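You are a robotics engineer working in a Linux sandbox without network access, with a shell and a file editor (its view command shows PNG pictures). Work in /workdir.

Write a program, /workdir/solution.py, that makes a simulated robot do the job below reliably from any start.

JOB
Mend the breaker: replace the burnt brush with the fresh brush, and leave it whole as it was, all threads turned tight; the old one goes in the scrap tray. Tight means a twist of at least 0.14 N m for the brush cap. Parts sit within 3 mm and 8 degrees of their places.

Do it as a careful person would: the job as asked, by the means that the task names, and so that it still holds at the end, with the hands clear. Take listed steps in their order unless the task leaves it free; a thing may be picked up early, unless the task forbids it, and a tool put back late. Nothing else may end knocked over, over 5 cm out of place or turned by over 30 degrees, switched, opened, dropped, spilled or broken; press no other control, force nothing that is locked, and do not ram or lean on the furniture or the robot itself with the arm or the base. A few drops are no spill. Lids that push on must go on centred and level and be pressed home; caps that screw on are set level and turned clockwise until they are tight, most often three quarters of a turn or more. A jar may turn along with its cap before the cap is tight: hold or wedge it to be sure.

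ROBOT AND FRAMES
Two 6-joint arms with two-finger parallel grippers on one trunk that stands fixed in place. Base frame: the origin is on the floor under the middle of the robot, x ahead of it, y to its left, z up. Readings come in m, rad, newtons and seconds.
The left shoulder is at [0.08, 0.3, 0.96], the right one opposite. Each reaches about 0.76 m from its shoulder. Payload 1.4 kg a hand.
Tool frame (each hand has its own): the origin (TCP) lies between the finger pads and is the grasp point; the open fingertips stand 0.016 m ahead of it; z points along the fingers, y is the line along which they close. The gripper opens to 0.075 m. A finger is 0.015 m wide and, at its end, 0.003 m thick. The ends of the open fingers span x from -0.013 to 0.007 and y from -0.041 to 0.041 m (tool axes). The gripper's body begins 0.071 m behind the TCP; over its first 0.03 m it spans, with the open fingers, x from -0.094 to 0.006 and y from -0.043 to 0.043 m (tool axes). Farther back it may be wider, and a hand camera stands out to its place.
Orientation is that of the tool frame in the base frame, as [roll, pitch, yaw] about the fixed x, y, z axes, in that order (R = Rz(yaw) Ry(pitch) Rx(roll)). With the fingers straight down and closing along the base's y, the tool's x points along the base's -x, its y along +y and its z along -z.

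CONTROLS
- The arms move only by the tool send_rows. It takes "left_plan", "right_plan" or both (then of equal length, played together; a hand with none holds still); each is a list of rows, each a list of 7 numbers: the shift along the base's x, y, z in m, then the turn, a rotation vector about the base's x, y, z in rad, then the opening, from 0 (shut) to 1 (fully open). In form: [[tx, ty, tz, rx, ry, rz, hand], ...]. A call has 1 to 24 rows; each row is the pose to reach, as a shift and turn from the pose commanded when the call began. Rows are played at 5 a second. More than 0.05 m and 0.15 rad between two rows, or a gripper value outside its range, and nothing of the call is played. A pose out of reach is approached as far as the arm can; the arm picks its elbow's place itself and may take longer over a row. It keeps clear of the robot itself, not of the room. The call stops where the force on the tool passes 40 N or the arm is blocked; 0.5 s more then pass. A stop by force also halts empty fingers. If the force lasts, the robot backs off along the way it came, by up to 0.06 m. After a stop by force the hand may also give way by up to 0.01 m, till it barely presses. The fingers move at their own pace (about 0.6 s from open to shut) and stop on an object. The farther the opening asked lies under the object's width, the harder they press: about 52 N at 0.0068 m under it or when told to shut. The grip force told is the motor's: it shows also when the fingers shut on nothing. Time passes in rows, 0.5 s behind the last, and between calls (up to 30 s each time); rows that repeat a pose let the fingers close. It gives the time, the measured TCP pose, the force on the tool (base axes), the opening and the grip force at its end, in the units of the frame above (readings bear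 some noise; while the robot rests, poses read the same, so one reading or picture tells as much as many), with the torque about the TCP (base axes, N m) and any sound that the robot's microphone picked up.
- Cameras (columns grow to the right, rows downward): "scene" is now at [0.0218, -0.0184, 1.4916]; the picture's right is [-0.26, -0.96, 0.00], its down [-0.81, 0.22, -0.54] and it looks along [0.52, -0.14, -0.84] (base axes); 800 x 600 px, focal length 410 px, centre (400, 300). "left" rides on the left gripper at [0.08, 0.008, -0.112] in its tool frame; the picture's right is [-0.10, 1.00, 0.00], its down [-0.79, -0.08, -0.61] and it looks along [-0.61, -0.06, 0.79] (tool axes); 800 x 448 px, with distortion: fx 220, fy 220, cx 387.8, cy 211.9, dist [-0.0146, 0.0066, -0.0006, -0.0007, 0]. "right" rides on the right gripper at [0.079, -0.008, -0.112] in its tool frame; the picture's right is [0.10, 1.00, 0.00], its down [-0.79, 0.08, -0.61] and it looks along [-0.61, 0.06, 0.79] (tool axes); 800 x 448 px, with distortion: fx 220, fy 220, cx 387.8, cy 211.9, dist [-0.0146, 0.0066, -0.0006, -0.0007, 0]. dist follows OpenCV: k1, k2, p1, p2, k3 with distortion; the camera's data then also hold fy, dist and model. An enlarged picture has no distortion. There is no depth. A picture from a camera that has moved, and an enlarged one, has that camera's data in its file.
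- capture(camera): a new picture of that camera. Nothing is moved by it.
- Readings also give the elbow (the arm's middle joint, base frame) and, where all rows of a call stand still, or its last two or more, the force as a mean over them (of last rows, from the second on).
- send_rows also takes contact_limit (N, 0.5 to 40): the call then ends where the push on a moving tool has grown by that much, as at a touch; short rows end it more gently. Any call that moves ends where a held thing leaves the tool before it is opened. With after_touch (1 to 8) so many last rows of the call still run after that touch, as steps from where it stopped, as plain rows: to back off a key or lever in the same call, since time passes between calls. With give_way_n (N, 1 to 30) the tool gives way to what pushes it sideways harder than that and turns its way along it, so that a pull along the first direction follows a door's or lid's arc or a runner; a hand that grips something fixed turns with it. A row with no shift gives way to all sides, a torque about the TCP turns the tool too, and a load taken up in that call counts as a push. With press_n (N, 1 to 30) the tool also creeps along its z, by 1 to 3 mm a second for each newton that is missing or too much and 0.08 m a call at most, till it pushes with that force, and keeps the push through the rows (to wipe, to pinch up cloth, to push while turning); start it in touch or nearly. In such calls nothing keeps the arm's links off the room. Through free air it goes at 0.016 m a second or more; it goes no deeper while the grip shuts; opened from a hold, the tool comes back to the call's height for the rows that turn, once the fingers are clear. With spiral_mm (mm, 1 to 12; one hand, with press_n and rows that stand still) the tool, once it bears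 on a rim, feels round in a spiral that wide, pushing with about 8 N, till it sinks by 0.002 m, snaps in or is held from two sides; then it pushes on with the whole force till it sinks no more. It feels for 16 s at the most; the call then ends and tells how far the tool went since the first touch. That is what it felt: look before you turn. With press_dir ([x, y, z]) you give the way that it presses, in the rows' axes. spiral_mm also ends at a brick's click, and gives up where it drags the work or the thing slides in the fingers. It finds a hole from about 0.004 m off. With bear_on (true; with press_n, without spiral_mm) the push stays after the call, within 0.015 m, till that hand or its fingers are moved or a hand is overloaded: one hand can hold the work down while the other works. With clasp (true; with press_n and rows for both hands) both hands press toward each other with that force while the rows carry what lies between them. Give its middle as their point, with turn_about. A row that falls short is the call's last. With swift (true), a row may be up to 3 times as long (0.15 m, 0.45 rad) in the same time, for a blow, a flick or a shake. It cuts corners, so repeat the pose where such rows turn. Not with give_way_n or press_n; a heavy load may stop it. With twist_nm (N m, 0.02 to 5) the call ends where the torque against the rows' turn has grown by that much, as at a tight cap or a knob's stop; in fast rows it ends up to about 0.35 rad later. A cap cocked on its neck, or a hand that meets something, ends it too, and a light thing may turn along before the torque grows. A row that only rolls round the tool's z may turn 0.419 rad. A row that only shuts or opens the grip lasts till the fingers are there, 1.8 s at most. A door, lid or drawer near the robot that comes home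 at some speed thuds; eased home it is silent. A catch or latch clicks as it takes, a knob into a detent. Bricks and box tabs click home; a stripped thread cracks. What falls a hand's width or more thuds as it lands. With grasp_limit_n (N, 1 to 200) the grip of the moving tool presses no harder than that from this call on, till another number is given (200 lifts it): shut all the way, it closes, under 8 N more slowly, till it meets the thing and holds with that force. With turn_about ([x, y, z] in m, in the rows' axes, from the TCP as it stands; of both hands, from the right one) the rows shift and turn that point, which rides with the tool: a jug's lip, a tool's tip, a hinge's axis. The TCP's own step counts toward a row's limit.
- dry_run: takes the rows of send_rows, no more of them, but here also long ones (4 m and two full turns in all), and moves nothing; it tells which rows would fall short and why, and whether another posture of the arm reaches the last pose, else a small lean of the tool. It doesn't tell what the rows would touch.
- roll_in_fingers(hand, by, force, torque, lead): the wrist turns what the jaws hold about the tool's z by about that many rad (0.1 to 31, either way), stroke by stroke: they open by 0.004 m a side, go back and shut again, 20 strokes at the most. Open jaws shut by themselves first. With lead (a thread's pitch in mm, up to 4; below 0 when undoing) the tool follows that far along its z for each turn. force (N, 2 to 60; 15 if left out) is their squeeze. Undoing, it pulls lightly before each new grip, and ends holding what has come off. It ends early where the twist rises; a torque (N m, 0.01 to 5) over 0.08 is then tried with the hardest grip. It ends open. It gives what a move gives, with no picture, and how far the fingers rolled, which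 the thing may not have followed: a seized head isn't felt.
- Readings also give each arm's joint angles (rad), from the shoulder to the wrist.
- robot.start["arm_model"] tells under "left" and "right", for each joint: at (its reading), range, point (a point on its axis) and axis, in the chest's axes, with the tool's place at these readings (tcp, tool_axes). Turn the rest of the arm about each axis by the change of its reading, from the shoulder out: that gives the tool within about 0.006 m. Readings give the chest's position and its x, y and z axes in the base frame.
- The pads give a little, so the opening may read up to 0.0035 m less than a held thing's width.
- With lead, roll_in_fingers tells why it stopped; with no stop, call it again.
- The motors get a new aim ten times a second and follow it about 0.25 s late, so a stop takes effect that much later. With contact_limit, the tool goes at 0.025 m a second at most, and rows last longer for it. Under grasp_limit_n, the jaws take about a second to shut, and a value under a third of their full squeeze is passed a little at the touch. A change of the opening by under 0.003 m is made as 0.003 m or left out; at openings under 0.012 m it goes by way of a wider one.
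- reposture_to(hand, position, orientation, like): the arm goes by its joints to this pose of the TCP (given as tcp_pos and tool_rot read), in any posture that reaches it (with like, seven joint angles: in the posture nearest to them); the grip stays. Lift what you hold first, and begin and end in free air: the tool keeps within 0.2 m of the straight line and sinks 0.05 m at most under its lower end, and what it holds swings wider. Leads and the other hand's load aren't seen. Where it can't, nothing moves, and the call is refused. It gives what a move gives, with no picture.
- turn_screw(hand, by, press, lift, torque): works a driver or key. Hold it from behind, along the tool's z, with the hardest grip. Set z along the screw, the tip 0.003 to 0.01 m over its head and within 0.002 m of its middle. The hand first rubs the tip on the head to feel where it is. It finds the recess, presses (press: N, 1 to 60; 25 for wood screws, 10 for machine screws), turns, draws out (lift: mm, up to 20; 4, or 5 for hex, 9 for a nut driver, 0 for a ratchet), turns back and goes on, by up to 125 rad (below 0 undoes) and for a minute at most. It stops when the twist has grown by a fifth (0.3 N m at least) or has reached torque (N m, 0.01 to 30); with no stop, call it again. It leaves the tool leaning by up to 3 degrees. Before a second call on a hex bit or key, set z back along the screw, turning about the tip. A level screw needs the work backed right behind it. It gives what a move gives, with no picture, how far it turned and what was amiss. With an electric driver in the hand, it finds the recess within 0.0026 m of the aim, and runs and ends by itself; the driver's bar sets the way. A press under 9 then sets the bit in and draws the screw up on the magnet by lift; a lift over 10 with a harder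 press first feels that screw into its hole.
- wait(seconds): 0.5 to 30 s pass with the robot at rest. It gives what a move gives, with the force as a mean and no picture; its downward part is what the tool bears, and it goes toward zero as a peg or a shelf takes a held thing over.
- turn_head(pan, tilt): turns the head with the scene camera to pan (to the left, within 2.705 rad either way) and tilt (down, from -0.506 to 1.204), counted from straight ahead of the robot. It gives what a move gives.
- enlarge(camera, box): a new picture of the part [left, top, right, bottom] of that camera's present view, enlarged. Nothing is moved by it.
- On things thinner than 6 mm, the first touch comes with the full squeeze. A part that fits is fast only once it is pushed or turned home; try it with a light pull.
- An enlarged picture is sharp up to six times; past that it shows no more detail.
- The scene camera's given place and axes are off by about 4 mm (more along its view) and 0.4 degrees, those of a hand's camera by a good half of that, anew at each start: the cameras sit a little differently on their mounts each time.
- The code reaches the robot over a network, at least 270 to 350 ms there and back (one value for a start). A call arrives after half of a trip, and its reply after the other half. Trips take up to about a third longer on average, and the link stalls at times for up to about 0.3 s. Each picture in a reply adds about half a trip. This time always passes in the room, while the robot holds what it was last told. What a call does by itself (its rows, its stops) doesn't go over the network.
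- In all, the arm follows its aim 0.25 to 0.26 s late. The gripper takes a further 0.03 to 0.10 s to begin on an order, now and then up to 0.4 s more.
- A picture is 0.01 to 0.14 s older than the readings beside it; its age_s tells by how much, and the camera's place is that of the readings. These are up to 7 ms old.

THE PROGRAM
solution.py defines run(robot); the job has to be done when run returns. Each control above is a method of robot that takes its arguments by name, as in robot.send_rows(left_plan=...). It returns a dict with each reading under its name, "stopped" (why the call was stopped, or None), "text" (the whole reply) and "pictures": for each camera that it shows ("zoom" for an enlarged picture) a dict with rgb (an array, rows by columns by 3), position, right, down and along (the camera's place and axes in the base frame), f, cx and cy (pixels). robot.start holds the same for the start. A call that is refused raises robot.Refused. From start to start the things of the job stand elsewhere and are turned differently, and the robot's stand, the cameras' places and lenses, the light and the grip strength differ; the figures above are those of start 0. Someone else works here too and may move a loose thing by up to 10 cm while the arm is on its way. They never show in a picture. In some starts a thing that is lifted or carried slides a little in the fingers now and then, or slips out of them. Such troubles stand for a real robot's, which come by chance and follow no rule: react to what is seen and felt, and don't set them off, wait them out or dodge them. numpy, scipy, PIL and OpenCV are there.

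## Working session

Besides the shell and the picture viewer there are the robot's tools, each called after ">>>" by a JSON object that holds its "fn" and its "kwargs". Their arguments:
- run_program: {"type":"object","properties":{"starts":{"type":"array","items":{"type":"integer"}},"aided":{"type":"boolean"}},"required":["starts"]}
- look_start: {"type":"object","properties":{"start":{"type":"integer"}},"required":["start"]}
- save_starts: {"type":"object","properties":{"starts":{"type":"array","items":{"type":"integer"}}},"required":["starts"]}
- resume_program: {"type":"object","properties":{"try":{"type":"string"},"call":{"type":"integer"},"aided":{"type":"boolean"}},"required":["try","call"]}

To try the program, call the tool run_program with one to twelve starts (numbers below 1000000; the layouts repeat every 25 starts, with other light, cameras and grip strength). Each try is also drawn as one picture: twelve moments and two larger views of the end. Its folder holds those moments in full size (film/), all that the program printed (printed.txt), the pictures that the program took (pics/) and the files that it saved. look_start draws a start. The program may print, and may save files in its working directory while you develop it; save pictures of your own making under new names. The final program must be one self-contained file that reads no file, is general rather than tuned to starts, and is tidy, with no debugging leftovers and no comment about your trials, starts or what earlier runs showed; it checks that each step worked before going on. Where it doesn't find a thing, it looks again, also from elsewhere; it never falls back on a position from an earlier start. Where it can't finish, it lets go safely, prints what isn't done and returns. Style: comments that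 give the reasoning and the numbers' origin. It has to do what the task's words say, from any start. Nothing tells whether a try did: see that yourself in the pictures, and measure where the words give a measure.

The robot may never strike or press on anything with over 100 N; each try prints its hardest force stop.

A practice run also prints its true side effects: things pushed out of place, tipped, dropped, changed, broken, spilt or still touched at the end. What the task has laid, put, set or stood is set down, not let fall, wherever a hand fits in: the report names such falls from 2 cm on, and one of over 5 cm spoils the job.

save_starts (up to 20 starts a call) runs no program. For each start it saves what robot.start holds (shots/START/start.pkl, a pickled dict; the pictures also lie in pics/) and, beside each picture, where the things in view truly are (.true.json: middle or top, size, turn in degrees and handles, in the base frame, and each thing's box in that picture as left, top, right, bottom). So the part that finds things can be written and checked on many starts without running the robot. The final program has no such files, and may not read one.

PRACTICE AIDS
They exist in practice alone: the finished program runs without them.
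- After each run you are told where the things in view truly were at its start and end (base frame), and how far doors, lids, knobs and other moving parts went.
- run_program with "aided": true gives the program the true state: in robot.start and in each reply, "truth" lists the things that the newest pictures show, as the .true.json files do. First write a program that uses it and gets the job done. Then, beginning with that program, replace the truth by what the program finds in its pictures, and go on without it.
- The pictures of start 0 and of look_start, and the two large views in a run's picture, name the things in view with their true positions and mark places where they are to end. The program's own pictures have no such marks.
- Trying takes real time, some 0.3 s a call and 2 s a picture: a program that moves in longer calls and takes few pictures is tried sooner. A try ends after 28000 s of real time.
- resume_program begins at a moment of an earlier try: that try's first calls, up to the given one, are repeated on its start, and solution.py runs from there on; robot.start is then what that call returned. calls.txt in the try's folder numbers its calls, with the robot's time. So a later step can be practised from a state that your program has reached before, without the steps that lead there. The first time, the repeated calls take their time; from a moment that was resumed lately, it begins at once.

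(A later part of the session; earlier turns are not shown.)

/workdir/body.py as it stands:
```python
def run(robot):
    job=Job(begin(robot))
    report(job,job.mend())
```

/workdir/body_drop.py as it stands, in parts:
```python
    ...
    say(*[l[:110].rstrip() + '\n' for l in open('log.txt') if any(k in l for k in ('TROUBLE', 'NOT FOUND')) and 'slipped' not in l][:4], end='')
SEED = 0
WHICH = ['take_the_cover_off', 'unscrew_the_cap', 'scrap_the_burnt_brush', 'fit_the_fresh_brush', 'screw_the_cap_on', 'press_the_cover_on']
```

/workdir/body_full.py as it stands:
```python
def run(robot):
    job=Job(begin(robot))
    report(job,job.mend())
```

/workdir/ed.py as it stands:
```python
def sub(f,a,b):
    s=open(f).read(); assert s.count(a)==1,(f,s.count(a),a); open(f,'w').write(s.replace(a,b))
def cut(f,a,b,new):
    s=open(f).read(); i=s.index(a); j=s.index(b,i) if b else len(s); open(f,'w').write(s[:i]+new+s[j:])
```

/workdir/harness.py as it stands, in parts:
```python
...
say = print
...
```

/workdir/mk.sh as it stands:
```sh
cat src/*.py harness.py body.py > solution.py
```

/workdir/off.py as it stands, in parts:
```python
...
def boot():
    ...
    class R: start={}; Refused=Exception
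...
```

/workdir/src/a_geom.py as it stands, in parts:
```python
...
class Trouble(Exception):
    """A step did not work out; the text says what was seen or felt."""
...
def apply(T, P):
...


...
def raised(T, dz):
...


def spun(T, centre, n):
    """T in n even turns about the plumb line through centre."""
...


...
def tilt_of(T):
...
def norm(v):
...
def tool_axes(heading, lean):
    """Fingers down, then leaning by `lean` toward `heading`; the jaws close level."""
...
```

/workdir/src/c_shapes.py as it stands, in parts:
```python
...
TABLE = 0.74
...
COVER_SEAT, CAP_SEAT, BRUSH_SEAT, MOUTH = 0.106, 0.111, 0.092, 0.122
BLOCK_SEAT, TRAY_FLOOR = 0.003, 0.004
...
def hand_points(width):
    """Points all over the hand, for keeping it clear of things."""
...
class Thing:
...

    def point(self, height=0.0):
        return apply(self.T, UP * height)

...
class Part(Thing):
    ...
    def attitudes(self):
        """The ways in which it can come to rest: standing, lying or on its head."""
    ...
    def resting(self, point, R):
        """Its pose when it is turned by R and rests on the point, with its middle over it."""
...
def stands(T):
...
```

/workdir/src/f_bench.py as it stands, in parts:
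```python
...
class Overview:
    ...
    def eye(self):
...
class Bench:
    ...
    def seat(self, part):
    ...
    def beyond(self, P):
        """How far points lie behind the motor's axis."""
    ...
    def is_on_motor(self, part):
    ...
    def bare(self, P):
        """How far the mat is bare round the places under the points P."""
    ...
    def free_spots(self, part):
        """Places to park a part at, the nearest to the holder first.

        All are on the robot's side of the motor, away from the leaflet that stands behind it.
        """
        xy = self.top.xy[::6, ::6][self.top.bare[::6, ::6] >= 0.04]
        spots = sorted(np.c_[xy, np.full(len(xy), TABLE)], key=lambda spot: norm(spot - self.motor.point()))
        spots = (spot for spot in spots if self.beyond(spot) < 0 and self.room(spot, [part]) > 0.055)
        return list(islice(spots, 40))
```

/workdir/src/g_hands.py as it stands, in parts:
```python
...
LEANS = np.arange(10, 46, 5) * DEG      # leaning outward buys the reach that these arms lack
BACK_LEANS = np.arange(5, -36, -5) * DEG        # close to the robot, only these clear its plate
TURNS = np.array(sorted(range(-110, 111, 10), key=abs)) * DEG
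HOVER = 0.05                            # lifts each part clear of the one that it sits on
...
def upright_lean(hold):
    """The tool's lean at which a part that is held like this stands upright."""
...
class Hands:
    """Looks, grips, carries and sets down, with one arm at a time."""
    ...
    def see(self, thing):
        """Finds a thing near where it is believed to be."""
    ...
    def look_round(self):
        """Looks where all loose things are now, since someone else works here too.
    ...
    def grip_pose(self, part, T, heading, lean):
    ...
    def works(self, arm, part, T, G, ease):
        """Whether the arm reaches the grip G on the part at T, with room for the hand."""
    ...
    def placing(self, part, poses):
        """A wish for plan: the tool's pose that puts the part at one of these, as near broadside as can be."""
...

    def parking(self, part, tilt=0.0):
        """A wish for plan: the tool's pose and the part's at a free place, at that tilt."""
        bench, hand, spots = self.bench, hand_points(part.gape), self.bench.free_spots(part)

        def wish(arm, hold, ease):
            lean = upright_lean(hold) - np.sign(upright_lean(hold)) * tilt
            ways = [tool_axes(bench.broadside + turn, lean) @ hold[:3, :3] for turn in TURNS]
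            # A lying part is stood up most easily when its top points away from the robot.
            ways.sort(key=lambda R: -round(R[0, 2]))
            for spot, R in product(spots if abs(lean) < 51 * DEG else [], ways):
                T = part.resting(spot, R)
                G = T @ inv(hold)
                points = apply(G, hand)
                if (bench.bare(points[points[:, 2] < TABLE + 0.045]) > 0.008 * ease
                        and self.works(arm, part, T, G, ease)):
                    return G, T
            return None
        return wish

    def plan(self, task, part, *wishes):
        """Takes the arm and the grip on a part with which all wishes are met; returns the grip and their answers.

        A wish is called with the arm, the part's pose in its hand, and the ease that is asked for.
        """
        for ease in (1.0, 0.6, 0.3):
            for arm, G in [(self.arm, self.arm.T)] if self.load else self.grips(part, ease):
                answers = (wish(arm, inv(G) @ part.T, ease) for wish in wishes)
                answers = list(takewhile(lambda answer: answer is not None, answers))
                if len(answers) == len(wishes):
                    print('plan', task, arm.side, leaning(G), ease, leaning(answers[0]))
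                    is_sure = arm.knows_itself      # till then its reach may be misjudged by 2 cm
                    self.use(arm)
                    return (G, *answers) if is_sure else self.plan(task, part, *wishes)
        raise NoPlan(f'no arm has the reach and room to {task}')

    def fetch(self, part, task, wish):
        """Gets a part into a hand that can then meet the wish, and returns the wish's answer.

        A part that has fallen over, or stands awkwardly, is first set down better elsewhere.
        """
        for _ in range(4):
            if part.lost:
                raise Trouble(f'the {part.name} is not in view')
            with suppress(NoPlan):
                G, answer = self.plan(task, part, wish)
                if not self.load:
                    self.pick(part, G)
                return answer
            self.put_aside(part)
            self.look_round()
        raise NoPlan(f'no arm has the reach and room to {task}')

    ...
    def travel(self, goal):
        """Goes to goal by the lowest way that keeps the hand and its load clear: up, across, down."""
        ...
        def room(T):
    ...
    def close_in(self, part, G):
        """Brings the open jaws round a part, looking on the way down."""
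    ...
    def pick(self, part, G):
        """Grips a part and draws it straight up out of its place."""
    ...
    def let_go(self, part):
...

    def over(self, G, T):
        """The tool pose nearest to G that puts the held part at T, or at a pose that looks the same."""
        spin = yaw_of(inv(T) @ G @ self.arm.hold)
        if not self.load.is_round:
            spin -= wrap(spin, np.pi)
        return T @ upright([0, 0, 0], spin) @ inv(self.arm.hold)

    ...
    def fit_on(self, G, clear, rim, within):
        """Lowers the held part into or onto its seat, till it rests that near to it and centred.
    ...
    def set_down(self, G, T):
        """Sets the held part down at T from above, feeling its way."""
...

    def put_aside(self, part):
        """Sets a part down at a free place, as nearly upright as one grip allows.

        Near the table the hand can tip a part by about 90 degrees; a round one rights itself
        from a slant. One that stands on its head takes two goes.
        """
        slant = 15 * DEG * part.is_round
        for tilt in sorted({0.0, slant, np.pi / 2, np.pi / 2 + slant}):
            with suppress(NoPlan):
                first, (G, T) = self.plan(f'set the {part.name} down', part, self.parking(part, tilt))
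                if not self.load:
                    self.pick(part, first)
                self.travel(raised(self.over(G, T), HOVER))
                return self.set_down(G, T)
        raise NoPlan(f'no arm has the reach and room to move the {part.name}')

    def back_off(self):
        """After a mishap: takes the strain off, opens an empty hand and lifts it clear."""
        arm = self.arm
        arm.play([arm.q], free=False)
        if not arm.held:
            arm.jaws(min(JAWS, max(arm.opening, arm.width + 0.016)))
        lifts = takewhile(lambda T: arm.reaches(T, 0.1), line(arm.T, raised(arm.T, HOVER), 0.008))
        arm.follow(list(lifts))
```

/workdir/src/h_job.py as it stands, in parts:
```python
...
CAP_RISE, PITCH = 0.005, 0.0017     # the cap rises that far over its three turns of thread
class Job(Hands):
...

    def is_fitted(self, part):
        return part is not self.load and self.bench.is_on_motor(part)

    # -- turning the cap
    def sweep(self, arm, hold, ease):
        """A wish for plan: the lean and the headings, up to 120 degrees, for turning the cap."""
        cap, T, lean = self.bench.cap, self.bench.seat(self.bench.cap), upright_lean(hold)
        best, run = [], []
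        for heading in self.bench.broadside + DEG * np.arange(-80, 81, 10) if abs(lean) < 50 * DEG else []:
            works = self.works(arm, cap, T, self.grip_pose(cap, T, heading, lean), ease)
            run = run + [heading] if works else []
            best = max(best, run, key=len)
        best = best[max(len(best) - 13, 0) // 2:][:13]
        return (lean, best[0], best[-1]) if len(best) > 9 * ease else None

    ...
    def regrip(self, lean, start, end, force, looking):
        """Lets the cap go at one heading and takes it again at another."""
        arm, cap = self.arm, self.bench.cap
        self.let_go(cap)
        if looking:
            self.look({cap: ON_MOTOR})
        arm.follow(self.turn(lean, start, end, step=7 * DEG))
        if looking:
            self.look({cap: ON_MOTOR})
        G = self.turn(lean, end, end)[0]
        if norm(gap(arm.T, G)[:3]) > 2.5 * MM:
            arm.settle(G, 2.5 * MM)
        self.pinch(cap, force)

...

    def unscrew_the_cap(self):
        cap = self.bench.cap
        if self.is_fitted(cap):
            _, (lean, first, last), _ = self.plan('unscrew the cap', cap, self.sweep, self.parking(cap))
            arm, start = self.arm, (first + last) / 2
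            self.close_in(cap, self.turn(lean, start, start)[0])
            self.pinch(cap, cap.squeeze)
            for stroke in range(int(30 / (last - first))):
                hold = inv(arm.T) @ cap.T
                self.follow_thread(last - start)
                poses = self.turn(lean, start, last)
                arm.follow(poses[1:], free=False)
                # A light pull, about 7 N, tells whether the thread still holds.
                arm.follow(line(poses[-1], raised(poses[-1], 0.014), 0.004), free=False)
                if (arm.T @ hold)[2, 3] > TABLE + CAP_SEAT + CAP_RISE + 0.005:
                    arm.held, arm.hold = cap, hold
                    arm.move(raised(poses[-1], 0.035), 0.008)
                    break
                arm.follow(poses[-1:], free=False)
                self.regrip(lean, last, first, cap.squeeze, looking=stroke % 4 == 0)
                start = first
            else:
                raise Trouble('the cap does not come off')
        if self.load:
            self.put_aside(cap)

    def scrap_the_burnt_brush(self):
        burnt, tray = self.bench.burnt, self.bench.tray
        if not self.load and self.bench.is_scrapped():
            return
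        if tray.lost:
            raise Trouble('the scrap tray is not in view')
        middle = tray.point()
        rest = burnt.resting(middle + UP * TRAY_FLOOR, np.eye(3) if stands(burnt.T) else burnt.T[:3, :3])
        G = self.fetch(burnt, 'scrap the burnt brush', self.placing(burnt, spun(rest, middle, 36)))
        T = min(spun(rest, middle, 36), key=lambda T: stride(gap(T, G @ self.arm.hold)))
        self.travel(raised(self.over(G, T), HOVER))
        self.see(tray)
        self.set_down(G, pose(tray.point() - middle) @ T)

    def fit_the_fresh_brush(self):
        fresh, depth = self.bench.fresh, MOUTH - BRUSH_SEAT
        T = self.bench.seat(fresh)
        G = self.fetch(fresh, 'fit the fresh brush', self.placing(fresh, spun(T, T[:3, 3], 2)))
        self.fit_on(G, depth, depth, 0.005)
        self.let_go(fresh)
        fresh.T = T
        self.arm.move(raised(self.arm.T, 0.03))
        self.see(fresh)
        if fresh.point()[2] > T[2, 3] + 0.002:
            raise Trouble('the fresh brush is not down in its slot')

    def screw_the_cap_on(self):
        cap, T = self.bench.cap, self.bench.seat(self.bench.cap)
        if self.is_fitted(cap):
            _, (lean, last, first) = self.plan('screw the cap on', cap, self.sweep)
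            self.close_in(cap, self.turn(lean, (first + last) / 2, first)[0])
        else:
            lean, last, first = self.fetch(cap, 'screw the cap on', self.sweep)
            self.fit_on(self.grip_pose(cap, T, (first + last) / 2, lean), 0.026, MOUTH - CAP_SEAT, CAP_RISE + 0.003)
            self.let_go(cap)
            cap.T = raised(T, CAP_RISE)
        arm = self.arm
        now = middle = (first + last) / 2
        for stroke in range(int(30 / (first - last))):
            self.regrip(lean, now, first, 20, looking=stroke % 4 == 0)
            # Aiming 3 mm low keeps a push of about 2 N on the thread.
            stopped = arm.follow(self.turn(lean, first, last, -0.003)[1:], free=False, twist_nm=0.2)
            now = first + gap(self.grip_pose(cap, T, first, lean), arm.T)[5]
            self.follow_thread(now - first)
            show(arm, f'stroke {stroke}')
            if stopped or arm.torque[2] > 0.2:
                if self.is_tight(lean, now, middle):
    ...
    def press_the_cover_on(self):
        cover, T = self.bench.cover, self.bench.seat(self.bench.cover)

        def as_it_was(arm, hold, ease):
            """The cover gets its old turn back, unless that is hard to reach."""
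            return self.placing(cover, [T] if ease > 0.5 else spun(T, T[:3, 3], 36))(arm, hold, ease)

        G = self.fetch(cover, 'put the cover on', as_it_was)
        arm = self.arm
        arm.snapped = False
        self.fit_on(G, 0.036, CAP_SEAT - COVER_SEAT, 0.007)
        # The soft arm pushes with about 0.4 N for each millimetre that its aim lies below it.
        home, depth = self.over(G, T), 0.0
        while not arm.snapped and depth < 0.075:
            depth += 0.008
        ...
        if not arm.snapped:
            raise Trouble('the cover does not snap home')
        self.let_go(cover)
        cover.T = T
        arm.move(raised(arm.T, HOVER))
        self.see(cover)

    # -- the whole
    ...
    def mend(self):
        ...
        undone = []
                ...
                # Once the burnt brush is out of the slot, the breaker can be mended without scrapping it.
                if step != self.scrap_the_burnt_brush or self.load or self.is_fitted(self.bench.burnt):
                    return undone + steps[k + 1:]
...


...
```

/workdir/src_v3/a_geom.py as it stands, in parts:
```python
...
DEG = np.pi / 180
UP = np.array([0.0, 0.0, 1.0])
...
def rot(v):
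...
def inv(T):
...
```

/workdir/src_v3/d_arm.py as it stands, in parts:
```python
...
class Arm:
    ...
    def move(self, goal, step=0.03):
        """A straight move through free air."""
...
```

```bash
cd /workdir && python - <<'E'
from ed import *
f='src/g_hands.py'
sub(f,'''            if part.lost:
                raise Trouble(f'the {part.name} is not in view')
            with suppress(NoPlan):
                G, answer''','''            part.require()
            with suppress(NoPlan):
                G, answer''')
f='src/h_job.py'
sub(f,'''    def is_fitted(self, part):
        return part''','''    def is_fitted(self, part):
        part.require()
        return part''')
sub(f,'''        if tray.lost:
            raise Trouble('the scrap tray is not in view')
''','''        tray.require()
''')
sub(f,"or self.load or self.is_fitted(self.bench.burnt):","or self.load or self.bench.is_on_motor(self.bench.burnt):")
sub('src/c_shapes.py','''    def point(self, height=0.0):''','''    def require(self):
        if self.lost:
            raise Trouble(f'the {self.name} is not in view')

    def point(self, height=0.0):''')
E
cat > t10.py <<'E'
from off import *
boot()
def use(s,a): s.arm=a
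Hands.use=use
LOG=[]
def print(*a,**k): LOG.append(a)
def run1(d,name,n,seed):
    job=ck(f'{d}/ck_'+{'cap':'fit_the_fresh_brush','cover':'screw_the_cap_on','fresh':'scrap_the_burnt_brush','burnt':'unscrew_the_cap'}[name]+'.pkl'); b=job.bench; part=getattr(b,name)
    for a in job.arms: a.knows_itself=True
    rng=np.random.default_rng(seed); T=b.seat(part); ok=0
    for i in range(n):
        while True:
            p=b.motor.point()+np.r_[rng.uniform(-0.2,0.04),rng.uniform(-0.2,0.15),0]
            A=part.attitudes(); R=rot(UP*rng.uniform(0,6.3))@A[rng.integers(len(A))]; part.T=part.resting(p,R)
            if b.bare(p[None])>0.02 and b.room(apply(part.T,part.corners),[part])>0.003: break
        t0=time.time(); txt=f'{(1000*p[:2]).round()} tilt {tilt_of(part.T)/DEG:.0f} top>{np.arctan2(R[1,2],R[0,2])/DEG:.0f} x.z {abs(R[2,0]):.0f} room {1000*b.room(p+UP*.005,[part]):.0f}:'
        for k in range(4):
            rest=part.resting(b.tray.point(TRAY_FLOOR),np.eye(3) if stands(part.T) else part.T[:3,:3])
            wish={'cap':job.sweep,'cover':job.placing(part,spun(T,T[:3,3],36)),'fresh':job.placing(part,spun(T,T[:3,3],2)),'burnt':job.placing(part,spun(rest,b.tray.point(),36))}[name]
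            try: job.plan('',part,wish); txt+=f' FIT{LOG[-1][2:]}'; ok+=1; break
            except NoPlan: pass
            slant=15*DEG*part.is_round
            for tilt in sorted({0.0,slant,np.pi/2,np.pi/2+slant}):
                try: first,(G,P)=job.plan('',part,job.parking(part,tilt)); break
                except NoPlan: pass
            else: txt+=' NONE'; break
            txt+=f' park{tilt/DEG:.0f}{LOG[-1][2:]}'
            z=P[:3,2]; want=UP if tilt<1 else np.r_[z[:2],0]/norm(z[:2]); ax=np.cross(z,want); R=rot(ax/max(norm(ax),1e-9)*np.arcsin(min(1,norm(ax))))@P[:3,:3]
            part.T=part.resting(np.r_[apply(P,UP*part.height/2)[:2],TABLE],R)
        say(txt.replace("'","").replace(',',''),f'{time.time()-t0:.0f}s',flush=True)
    say(d,name,ok,'of',n)
run1(sys.argv[1],sys.argv[2],int(sys.argv[3]),0)
E
(timeout 400 python t10.py 038_start402 cap 10 > o1.txt 2>&1 &) ; timeout 400 python t10.py 038_start402 fresh 10; cat o1.txt
```

```text
[300.  -2.] tilt 90 top>55 x.z 0 room 27: NONE 1s
[258.  85.] tilt 90 top>144 x.z 1 room 25: NONE 1s
[320. 199.] tilt 90 top>84 x.z 0 room 33: FIT(left h84/l-20 1.0 h9/l70) 0s
[260. 103.] tilt 90 top>145 x.z 1 room 23: NONE 1s
[242. -32.] tilt 90 top>-126 x.z 1 room 45: park90(left h54/l-15 0.6 h-61/l-15) park90(left h-61/l-15 0.6 h-61/l-15) park90(left h-61/l-15 0.6 h-61/l-15) park90(left h-61/l-15 0.6 h-61/l-15) 3s
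[454. -22.] tilt 0 top>0 x.z 0 room 32: FIT(right h83/l45 1.0 h9/l45) 0s
[255. 106.] tilt 90 top>-160 x.z 0 room 23: NONE 1s
[ 460. -144.] tilt 0 top>0 x.z 0 room 32: FIT(right h87/l25 1.0 h9/l25) 0s
[244. -29.] tilt 90 top>-25 x.z 1 room 42: park90(right h155/l15 0.6 h89/l15) park90(right h89/l10 1.0 h89/l10) park90(right h89/l10 1.0 h89/l10) park90(right h89/l10 1.0 h89/l10) 9s
[ 435. -129.] tilt 0 top>0 x.z 0 room 21: FIT(right h-43/l25 1.0 h9/l25) 0s
038_start402 fresh 4 of 10
[229. 151.] tilt 90 top>-168 x.z 0 room 69: park90(left h12/l-15 0.6 h-91/l-15) park90(right h89/l10 1.0 h89/l10) park90(right h89/l10 1.0 h89/l10) park90(right h89/l10 1.0 h89/l10) 12s
[300.  -2.] tilt 90 top>55 x.z 0 room 26: NONE 1s
[258.  85.] tilt 90 top>144 x.z 0 room 25: NONE 1s
```

```bash
cd /workdir && pkill -f t10.py; python - <<'E'
from ed import *
f='src/g_hands.py'
cut(f,"    def parking(self, part, tilt=0.0):","    def plan(self",'''    def parking(self, part):
        """A wish for plan: the tool's pose and the part's at a free place.

        The hand has no room to stand a fallen part up on the table, but it has over the motor.
        So one that lies is laid where it can be taken leaning back, and one that stands on its
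        head is tipped past its balance, which is at 50 to 56 degrees.
        """
        bench, hand, spots = self.bench, hand_points(part.gape), self.bench.free_spots(part)

        def can_raise(T, ease):
            G = self.grip_pose(part, T, np.arctan2(T[1, 2], T[0, 2]), -25 * DEG)
            return any(self.works(arm, part, T, G, ease) for arm in self.arms)

        def wish(arm, hold, ease):
            lean = upright_lean(hold)
            tilt = 0 if abs(lean) < 50 * DEG else 90 if abs(lean) < 134 * DEG else 115
            lean -= np.sign(lean) * tilt * DEG
            if not BACK_LEANS[-1] - 5 * DEG < lean < LEANS[-1] + 5 * DEG:
                return None
            for spot, turn in product(spots[::4] if tilt else spots[:40], TURNS):
                T = part.resting(spot, tool_axes(bench.broadside + turn, lean) @ hold[:3, :3])
                G = T @ inv(hold)
                points = apply(G, hand)
                if (bench.bare(points[points[:, 2] < TABLE + 0.045]) > 0.008 * ease
                        and self.works(arm, part, T, G, ease) and (tilt != 90 or ease < 0.5 or can_raise(T, 0.6))):
                    return G, T
            return None
        return wish

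''')
cut(f,"    def put_aside(self, part):","    def back_off",'''    def put_aside(self, part):
        first, (G, T) = self.plan(f'set the {part.name} down', part, self.parking(part))
        if not self.load:
            self.pick(part, first)
        self.travel(raised(self.over(G, T), HOVER))
        self.set_down(G, T)

''')
f='src/f_bench.py'
sub(f,'''        spots = (spot for spot in spots if self.beyond(spot) < 0 and self.room(spot, [part]) > 0.055)
        return list(islice(spots, 40))
''','''        return [spot for spot in spots if self.beyond(spot) < 0 and self.room(spot, [part]) > 0.055]
''')
f='src/h_job.py'
sub(f," if abs(lean) < 50 * DEG else []:",":")
cut(f,"        if self.is_fitted(cap):\n            _, (lean, last, first)","        for stroke in range(int(30 / (first - last))):",'''        if not self.is_fitted(cap):
            G = self.fetch(cap, 'put the cap on', self.placing(cap, spun(T, T[:3, 3], 36)))
            self.fit_on(G, 0.026, MOUTH - CAP_SEAT, CAP_RISE + 0.003)
            self.leave(cap, raised(T, CAP_RISE))
        _, (lean, last, first) = self.plan('screw the cap on', cap, self.sweep)
        arm = self.arm
        now = middle = (first + last) / 2
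        self.close_in(cap, self.turn(lean, middle, middle)[0])
''')
sub(f,'''        self.let_go(fresh)
        fresh.T = T
        self.arm.move(raised(self.arm.T, 0.03))
        self.see(fresh)
''','''        self.leave(fresh, T)
''')
sub(f,'''        self.let_go(cap)
        arm.move(raised(arm.T, 0.035))
        self.see(cap)
''','''        self.leave(cap, cap.T)
''')
sub(f,'''        self.let_go(cover)
        cover.T = T
        arm.move(raised(arm.T, HOVER))
        self.see(cover)
''','''        self.leave(cover, T)
''')
sub('src/g_hands.py','''    def over(self, G, T):''','''    def leave(self, part, T):
        """Lets go of a part that sits at T on the motor, lifts the hand off it and sees that it stays."""
        self.let_go(part)
        part.T = T
        self.arm.move(raised(self.arm.T, part.height - part.grip + 0.025))
        self.see(part)

    def over(self, G, T):''')
s=open('t10.py').read()
s=s.replace("{'cap':job.sweep,","{'cap':job.placing(part,spun(T,T[:3,3],36)),")
i=s.index("            slant=15"); j=s.index("            txt+=f' park")
s=s[:i]+"""            try: first,(G,P)=job.plan('',part,job.parking(part)); tilt=tilt_of(P)
            except NoPlan: txt+=' NONE'; break
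"""+s[j:]
open('t10.py','w').write(s)
E
(timeout 500 python t10.py 038_start402 cap 14 > o1.txt 2>&1 &) ; timeout 500 python t10.py 038_start402 fresh 14; sleep 20; cat o1.txt
```

```text
[300.  -2.] tilt 90 top>55 x.z 0 room 27: NONE 0s
[258.  85.] tilt 90 top>144 x.z 1 room 25: NONE 0s
[320. 199.] tilt 90 top>84 x.z 0 room 33: FIT(left h84/l-20 1.0 h9/l70) 0s
[260. 103.] tilt 90 top>145 x.z 1 room 23: NONE 0s
[242. -32.] tilt 90 top>-126 x.z 1 room 45: park90(left h54/l-15 0.6 h99/l-15) park90(left h99/l10 1.0 h-21/l10) park90(left h-21/l10 1.0 h-21/l10) park90(left h-21/l10 1.0 h-21/l10) 8s
[454. -22.] tilt 0 top>0 x.z 0 room 32: FIT(right h83/l45 1.0 h9/l45) 0s
[255. 106.] tilt 90 top>-160 x.z 0 room 23: NONE 0s
[ 460. -144.] tilt 0 top>0 x.z 0 room 32: FIT(right h87/l25 1.0 h9/l25) 0s
[244. -29.] tilt 90 top>-25 x.z 1 room 42: park90(right h155/l15 0.6 h89/l15) FIT(right h-91/l-25 0.6 h99/l65) 1s
[ 435. -129.] tilt 0 top>0 x.z 0 room 21: FIT(right h-43/l25 1.0 h9/l25) 0s
[249. 194.] tilt 90 top>-109 x.z 0 room 35: NONE 0s
[229. 121.] tilt 90 top>38 x.z 0 room 27: NONE 0s
[245.  25.] tilt 90 top>134 x.z 1 room 34: park90(right h-46/l-10 0.3 h59/l-10) park90(right h59/l-15 0.6 h89/l-15) FIT(right h-91/l-25 0.6 h99/l65) 2s
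[249. -11.] tilt 90 top>90 x.z 0 room 44: park90(right h90/l10 0.3 h69/l10) park90(right h69/l10 0.3 h69/l10) park90(right h69/l10 0.3 h69/l10) park90(right h69/l10 0.3 h69/l10) 15s
038_start402 fresh 6 of 14
[229. 151.] tilt 90 top>-168 x.z 0 room 69: park90(left h12/l-15 0.6 h-91/l-15) FIT(left h-91/l30 1.0 h-141/l-60) 1s
[300.  -2.] tilt 90 top>55 x.z 0 room 26: NONE 0s
[258.  85.] tilt 90 top>144 x.z 0 room 25: NONE 0s
[320. 199.] tilt 90 top>84 x.z 0 room 33: FIT(left h84/l-15 0.6 h29/l75) 0s
[260. 103.] tilt 90 top>145 x.z 0 room 34: NONE 0s
[242. -32.] tilt 90 top>-126 x.z 0 room 45: park90(left h-126/l35 0.3 h-81/l35) FIT(right h99/l30 0.6 h-71/l-60) 1s
[454. -22.] tilt 180 top>-52 x.z 0 room 32: park115(right h-71/l-20 0.6 h89/l45) FIT(left h-91/l30 1.0 h-142/l-60) 5s
[255. 106.] tilt 90 top>-160 x.z 0 room 39: NONE 0s
[ 460. -144.] tilt 0 top>0 x.z 0 room 31: FIT(right h69/l25 1.0 h26/l25) 3s
[244. -29.] tilt 90 top>-25 x.z 0 room 43: FIT(right h-25/l-10 0.6 h89/l80) 0s
[ 435. -129.] tilt 180 top>47 x.z 0 room 21: park115(right h-91/l-20 0.6 h89/l45) FIT(left h-91/l30 1.0 h-143/l-60) 9s
[249. 194.] tilt 90 top>-109 x.z 0 room 89: FIT(left h71/l15 0.6 h-141/l-75) 1s
[229. 121.] tilt 90 top>38 x.z 0 room 69: FIT(left h38/l-15 0.6 h29/l75) 0s
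[245.  25.] tilt 90 top>134 x.z 0 room 34: NONE 0s
038_start402 cap 9 of 14
```

```bash
cd /workdir && python - <<'E'
from ed import *
f='src/g_hands.py'
cut(f,"    def parking(self, part):","        def wish(arm, hold, ease):\n            lean = upright",'''    def parking(self, part, then=None):
        """A wish for plan: the tool's pose and the part's at a free place.

        The hand has no room to stand a fallen part up on the table, but it has over the motor.
        So one that lies is laid where a hand that leans back can take it and then meet the next
        wish; one that stands on its head is tipped past its balance, which is at about 55 degrees.
        """
        bench, hand, spots = self.bench, hand_points(part.gape), self.bench.free_spots(part)

        def leads_on(T):
            grips = [self.grip_pose(part, T, np.arctan2(T[1, 2], T[0, 2]), lean * DEG) for lean in (-20, -30)]
            return any(self.works(arm, part, T, G, 0.7) and then(arm, inv(G) @ T, 0.4) is not None
                       for arm, G in product(self.arms, grips))

''')
sub(f,"(tilt != 90 or ease < 0.5 or can_raise(T, 0.6))","(tilt != 90 or not then or leads_on(T))")
sub(f,"    def put_aside(self, part):","    def put_aside(self, part, then=None):")
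sub(f,"part, self.parking(part))\n        if not self.load:","part, self.parking(part, then))\n        if not self.load:")
sub(f,"            self.put_aside(part)\n            self.look_round()","            self.put_aside(part, wish)\n            self.look_round()")
sub('t10.py',"job.parking(part))","job.parking(part,wish))")
E
(timeout 500 python t10.py 038_start408 burnt 10 > o1.txt 2>&1 &) ; timeout 500 python t10.py 038_start402 fresh 14 | grep -v NONE\ 0s; sleep 5; cat o1.txt
```

```text
[320. 199.] tilt 90 top>84 x.z 0 room 33: FIT(left h84/l-20 1.0 h9/l70) 0s
[242. -32.] tilt 90 top>-126 x.z 1 room 45: park90(right h54/l-15 0.6 h89/l-15) FIT(right h-91/l-10 0.6 h99/l80) 4s
[454. -22.] tilt 0 top>0 x.z 0 room 32: FIT(right h83/l45 1.0 h9/l45) 0s
[ 460. -144.] tilt 0 top>0 x.z 0 room 32: FIT(right h87/l25 1.0 h9/l25) 0s
[244. -29.] tilt 90 top>-25 x.z 1 room 42: park90(right h155/l15 0.6 h89/l15) FIT(right h-91/l-10 0.6 h99/l80) 1s
[ 435. -129.] tilt 0 top>0 x.z 0 room 21: FIT(right h-43/l25 1.0 h9/l25) 0s
[245.  25.] tilt 90 top>134 x.z 1 room 34: park90(right h-46/l-10 0.3 h89/l-10) FIT(right h-91/l-10 0.6 h99/l80) 2s
[249. -11.] tilt 90 top>90 x.z 0 room 44: park90(left h-90/l10 1.0 h-21/l10) FIT(left h159/l-20 1.0 h9/l70) 2s
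038_start402 fresh 8 of 14
[287. 200.] tilt 90 top>-168 x.z 0 room 43: FIT(left h12/l-10 0.6 h52/l-10) 0s
[316. 135.] tilt 90 top>144 x.z 1 room 31: FIT(right h144/l10 0.6 h14/l10) 0s
[379. 249.] tilt 90 top>84 x.z 0 room 32: FIT(left h84/l0 1.0 h-136/l-0) 0s
[319. 153.] tilt 90 top>145 x.z 1 room 17: NONE 1s
[301.  18.] tilt 90 top>-126 x.z 1 room 64: FIT(left h-126/l10 1.0 h54/l10) 0s
[513.  28.] tilt 0 top>0 x.z 0 room 32: FIT(right h83/l45 1.0 h10/l45) 0s
[386. 157.] tilt 90 top>122 x.z 0 room 23: NONE 0s
[519. -95.] tilt 0 top>0 x.z 0 room 32: FIT(right h87/l20 1.0 h10/l20) 0s
[302.  21.] tilt 90 top>-25 x.z 1 room 61: FIT(right h-25/l10 1.0 h5/l10) 0s
[320. 135.] tilt 90 top>78 x.z 0 room 29: NONE 0s
038_start408 burnt 7 of 10
```

```bash
cd /workdir && cp body_full.py body.py && sh mk.sh && python -m pyflakes solution.py 2>/dev/null | head; python -c "import ast;ast.parse(open('solution.py').read())"
```

```text
(no output)
```

>>> {"fn": "run_program", "kwargs": {"starts": [405,412], "aided": true}}

```text
start 405: the program ran to its end; ended at 747 s after 403 calls; force stops 0; side effects: none; picture: runs/039_start405/film.png
truly, at the start (base frame, m): fresh brush middle [0.485, -0.08, 0.765], turned -81.0 degrees; brush cover middle [0.443, 0.055, 0.866], turned -81.0 degrees; scrap top [0.32, -0.104, 0.744], turned -76.0 degrees; red tray middle [0.326, 0.376, 0.758], turned -81.0 degrees; scrap tray middle [0.32, -0.104, 0.754], turned -76.0 degrees; brush leaflet middle [0.644, 0.163, 0.873], turned -79.0 degrees
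truly, at the end (base frame, m): fresh brush middle [0.443, 0.055, 0.854], turned -81.0 degrees; brush cover middle [0.443, 0.055, 0.866], turned -79.0 degrees; burnt brush middle [0.317, -0.103, 0.766], turned -120.0 degrees; scrap top [0.32, -0.104, 0.744], turned -76.0 degrees; red tray middle [0.326, 0.376, 0.758], turned -81.0 degrees; scrap tray middle [0.32, -0.104, 0.754], turned -76.0 degrees; brush leaflet middle [0.644, 0.163, 0.873], turned -79.0 degrees
ALL DONE [] 403 744.7

start 412: the program ran to its end; ended at 688 s after 389 calls; force stops 0; side effects: none; picture: runs/039_start412/film.png
truly, at the start (base frame, m): fresh brush middle [0.485, -0.18, 0.765], turned -81.0 degrees; brush cover middle [0.443, -0.045, 0.866], turned -81.0 degrees; scrap top [0.335, -0.226, 0.744], turned 153.0 degrees; red tray middle [0.326, 0.276, 0.758], turned -81.0 degrees; scrap tray middle [0.335, -0.226, 0.754], turned 153.0 degrees; brush leaflet middle [0.678, 0.014, 0.873], turned -69.0 degrees
truly, at the end (base frame, m): brush cover middle [0.443, -0.045, 0.866], turned -81.0 degrees; burnt brush middle [0.336, -0.226, 0.766], turned -80.0 degrees; scrap top [0.335, -0.226, 0.744], turned 153.0 degrees; red tray middle [0.326, 0.276, 0.758], turned -81.0 degrees; scrap tray middle [0.335, -0.226, 0.754], turned 153.0 degrees
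ALL DONE [] 389 686.4
```

```bash
cd /workdir && grep -E "plan|TROUBLE|checkpoint|MOVED|LOOK FAILED|twist|lowered" runs/039_start405/log.txt | cut -c1-120;  grep -A14 "plan put the cap on" runs/039_start412/log.txt | cut -c1-230; cp body_drop.py body.py; sed -i 's/^SEED = 0/SEED = 1/' body.py; sh mk.sh
```

```text
plan set the cover down left h9/l10 1.0 h-61/l10
plan set the cover down left h-21/l10 1.0 h-61/l10
=== checkpoint take_the_cover_off at call 41 t=61
plan unscrew the cap left h9/l15 1.0 15
plan set the cap down left h19/l15 1.0 h59/l15
=== checkpoint unscrew_the_cap at call 161 t=293
plan scrap the burnt brush left h9/l15 1.0 h-30/l15
=== checkpoint scrap_the_burnt_brush at call 187 t=337
plan fit the fresh brush right h8/l25 1.0 h9/l25
plan fit the fresh brush right h8/l30 1.0 h9/l30
   lowered [ 1.8 -0.4  0.1] [0.2 0.4 0.6]
=== checkpoint fit_the_fresh_brush at call 227 t=398
plan put the cap on right h59/l25 1.0 h19/l25
   lowered [ 1.3 -0.1  4.4] [-0.8 -1.9 -2.3]
plan screw the cap on left h9/l15 1.0 15
twist 20 0.32
twist 20 0.35
=== checkpoint screw_the_cap_on at call 353 t=664
plan put the cover on left h-91/l15 1.0 h-50/l15
   lowered [-0.5 -0.1  1.8] [ 1.  -0.4  4.5]
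=== checkpoint press_the_cover_on at call 397 t=736
plan put the cap on right h89/l10 1.0 h9/l10
   [227] look right q=0.89 try 0/1 d=[ 0.7 -0.   0.2][-0.1 -0.  -0. ] motor:157/0.98 cap:84/0.89 | cap moved [-1.   0.8  0. ][ 0.1  0.  -0.5] vs truth [-0.6  0.   0.2] tilt 0.2/0 yaw 48/-11.0
   [229] look right q=0.88 try 0/1 d=[0.  0.  0.2][-0. -0. -0.] motor:87/0.98 cap:92/0.88 | cap moved [-0.2  0.3  0. ][ 0.  -0.  -0.5] vs truth [-0.8  0.3  0.2] tilt 0.2/0 yaw 48/-11.0
   [239] look right q=0.92 try 0/1 d=[-0.4 -0.5 -0.8][ 0.   0.  -0.1] motor:324/0.97 cap:109/0.92 | cap moved [-0.7 -0.4 -0.2][ 0.2 -0.7 -0.1] vs truth [ 0.4 -0.5 -0.1] tilt 0.6/0 yaw -32/-91.0
   [244] look right q=0.91 try 0/1 d=[-0.5  0.3 -0.3][0. 0. 0.] motor:315/0.95 cap:108/0.91 | cap moved [-0.7  0.3 -0.1][0.1 0.1 0. ] vs truth [ 0.   0.1 -0.3] tilt 0.4/1 yaw -32/-90.0
   [247] NOTE ["stopped in row 5 (right hand): the force on the tool changed by as much as was asked; the commanded pose now lies on the row's line, as far along as the tool got"]
   [248] NOTE ["stopped in row 2 (right hand): the force on the tool changed by as much as was asked; the commanded pose now lies on the row's line, as far along as the tool got"]
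   lowered [-0.4  0.3  4.1] [-3.2 -1.9 -2.7]
   [251] look right q=0.97 try 0/1 d=[ 0.5 -0.6  0.5][ 0.  -0.1 -0.1] motor:296/0.97 cap:88/0.97 | cap moved [ 0.   0.  -0.3][ 0.  -0.1  0.2] vs truth [-0.   0.  -0.3] tilt 0.1/0 yaw -81/-90.0
plan screw the cap on right h9/l10 1.0 10
   [253] look right q=0.98 try 0/1 d=[-0.5  0.2 -0.4][0. 0. 0.] motor:288/1.00 cap:85/0.98 | cap moved [ 0.  -0.  -0.1][ 0.  -0.1  0.1] vs truth [-0.  -0.  -0.3] tilt 0.2/0 yaw -81/-90.0
   [255] look right q=0.98 try 0/1 d=[-0.3  0.2  0. ][0. 0. 0.] motor:298/0.98 cap:93/0.99 | cap moved [ 0.   0.  -0.1][ 0.  -0.1 -0. ] vs truth [ 0.  -0.  -0.4] tilt 0.3/0 yaw -81/-90.0
   [265] look right q=0.95 try 0/1 d=[0.1 0.2 0.3][ 0.  -0.1  0. ] motor:315/0.95 cap:107/0.99 | cap moved [ 0.1  0.  -0.1][ 0.  -0.1 -0. ] vs truth [ 0.1 -0.  -0.5] tilt 0.3/0 yaw -81/-90.0
   [267] look right q=0.85 try 0/1 d=[ 0.7 -0.5  0.1][ 0.  -0.1 -0. ] motor:229/0.98 cap:105/0.85 | cap moved [ 0.2  0.3 -0.1][ 0.   0.  -0.1] vs truth [ 0.2  0.3 -0.6] tilt 0.3/0 yaw -81/-90.0
[271] stroke 0 t=453 right p=[429.9 -47.7 879.5] head -40.9 lean 11.0 F=[-1.  -0.9 -0.1] T=[-17.  12.   7.] w=33.1 lag=[-0.1  0.2  0.4  0.3 -0.9  0.3]
```

>>> {"fn": "run_program", "kwargs": {"starts": [502,508,513,515], "aided": true}}

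```text
start 502: the program ran to its end; ended at 914 s after 581 calls; force stops 0; side effects: br worn was dropped, not set down; picture: runs/040_start502/film.png
truly, at the start (base frame, m): fresh brush middle [0.485, -0.08, 0.765], turned -81.0 degrees; brush cover middle [0.443, 0.055, 0.866], turned -81.0 degrees; scrap top [0.351, -0.075, 0.744], turned -84.0 degrees; red tray middle [0.326, 0.376, 0.758], turned -81.0 degrees; scrap tray middle [0.351, -0.075, 0.754], turned -84.0 degrees; brush leaflet middle [0.664, 0.109, 0.873], turned -80.0 degrees
truly, at the end (base frame, m): fresh brush middle [0.239, -0.051, 0.748], turned -111.0 degrees; brush cap middle [0.298, 0.146, 0.755], turned -101.0 degrees; brush cover middle [0.315, 0.055, 0.76], turned -166.0 degrees; burnt brush middle [0.442, -0.087, 0.748], turned -159.0 degrees; scrap top [0.351, -0.075, 0.744], turned -84.0 degrees; red tray middle [0.326, 0.376, 0.758], turned -81.0 degrees; scrap tray middle [0.351, -0.075, 0.754], turned -84.0 degrees
UNDONE ['scrap_the_burnt_brush', 'fit_the_fresh_brush', 'screw_the_cap_on', 'press_the_cover_on'] 581 903.4
TROUBLE scrap the burnt brush: no arm has the reach and room to set the burnt brush down
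 TROUBLE scrap the burnt brush: no arm has the reach and room to set the burnt brush down
 TROUBLE scrap the burnt brush: no arm has the reach and room to set the burnt brush down
 TROUBLE scrap the burnt brush: no arm has the reach and room to set the burnt brush down

start 508: the program ran to its end; ended at 771 s after 545 calls; force stops 0; side effects: br cap on the floor; picture: runs/040_start508/film.png
truly, at the start (base frame, m): fresh brush middle [0.535, -0.03, 0.765], turned -81.0 degrees; brush cover middle [0.493, 0.105, 0.866], turned -81.0 degrees; scrap top [0.427, -0.035, 0.744], turned -26.0 degrees; red tray middle [0.376, 0.426, 0.758], turned -81.0 degrees; scrap tray middle [0.427, -0.035, 0.754], turned -26.0 degrees; brush leaflet middle [0.725, 0.201, 0.873], turned -78.0 degrees
truly, at the end (base frame, m): fresh brush middle [0.494, 0.105, 0.854], turned -82.0 degrees; brush cover middle [0.366, 0.099, 0.76], turned -164.0 degrees; burnt brush middle [0.428, -0.036, 0.766], turned -81.0 degrees; scrap top [0.427, -0.035, 0.744], turned -26.0 degrees; red tray middle [0.376, 0.426, 0.758], turned -81.0 degrees
UNDONE ['screw_the_cap_on', 'press_the_cover_on'] 545 759.6
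TROUBLE take the cover off: the cover meets something on the way down
 NOT FOUND cap scene
 NOT FOUND cap scene
 TROUBLE screw the cap on: no arm has the reach and room to set the cap down

start 513: the program ran to its end; ended at 599 s after 350 calls; force stops 0; side effects: none; picture: runs/040_start513/film.png
truly, at the start (base frame, m): fresh brush middle [0.485, -0.08, 0.765], turned -81.0 degrees; brush cover middle [0.443, 0.055, 0.866], turned -81.0 degrees; scrap top [0.344, -0.073, 0.744], turned 111.0 degrees; red tray middle [0.326, 0.376, 0.758], turned -81.0 degrees; scrap tray middle [0.344, -0.073, 0.754], turned 111.0 degrees; brush leaflet middle [0.678, 0.173, 0.873], turned -77.0 degrees
truly, at the end (base frame, m): fresh brush middle [0.519, -0.071, 0.753], turned -81.0 degrees; brush cap middle [0.272, 0.135, 0.755], turned -111.0 degrees; brush cover middle [0.316, 0.056, 0.76], turned -161.0 degrees; burnt brush middle [0.343, -0.073, 0.766], turned -81.0 degrees; scrap top [0.344, -0.073, 0.744], turned 111.0 degrees; red tray middle [0.326, 0.376, 0.758], turned -81.0 degrees; scrap tray middle [0.344, -0.073, 0.754], turned 111.0 degrees
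UNDONE ['fit_the_fresh_brush', 'screw_the_cap_on', 'press_the_cover_on'] 350 587.0
TROUBLE fit the fresh brush: the fresh brush is not seen where it should be
 TROUBLE fit the fresh brush: the fresh brush is not between the jaws, which stand at 0 mm
 TROUBLE fit the fresh brush: the fresh brush is not seen where it should be
 TROUBLE fit the fresh brush: the fresh brush is not seen where it should be

start 515: the program ran to its end; ended at 464 s after 286 calls; force stops 0; side effects: br worn was dropped, not set down; picture: runs/040_start515/film.png
truly, at the start (base frame, m): fresh brush middle [0.485, -0.08, 0.765], turned -81.0 degrees; brush cover middle [0.443, 0.055, 0.866], turned -81.0 degrees; scrap top [0.333, -0.008, 0.744], turned -92.0 degrees; red tray middle [0.326, 0.376, 0.758], turned -81.0 degrees; scrap tray middle [0.333, -0.008, 0.754], turned -92.0 degrees; brush leaflet middle [0.701, 0.125, 0.873], turned -77.0 degrees
truly, at the end (base frame, m): fresh brush middle [0.468, -0.027, 0.745], turned -175.0 degrees; brush cap middle [0.282, 0.172, 0.755], turned -7.0 degrees; brush cover middle [0.324, 0.101, 0.76], turned -139.0 degrees; burnt brush middle [0.349, -0.037, 0.749], turned 164.0 degrees; scrap top [0.333, -0.008, 0.744], turned -92.0 degrees; red tray middle [0.326, 0.376, 0.758], turned -81.0 degrees
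UNDONE ['fit_the_fresh_brush', 'screw_the_cap_on', 'press_the_cover_on'] 286 459.4
TROUBLE fit the fresh brush: no arm has the reach and room to set the fresh brush down
 TROUBLE fit the fresh brush: no arm has the reach and room to set the fresh brush down
 TROUBLE fit the fresh brush: no arm has the reach and room to set the fresh brush down
 TROUBLE fit the fresh brush: no arm has the reach and room to set the fresh brush down
```

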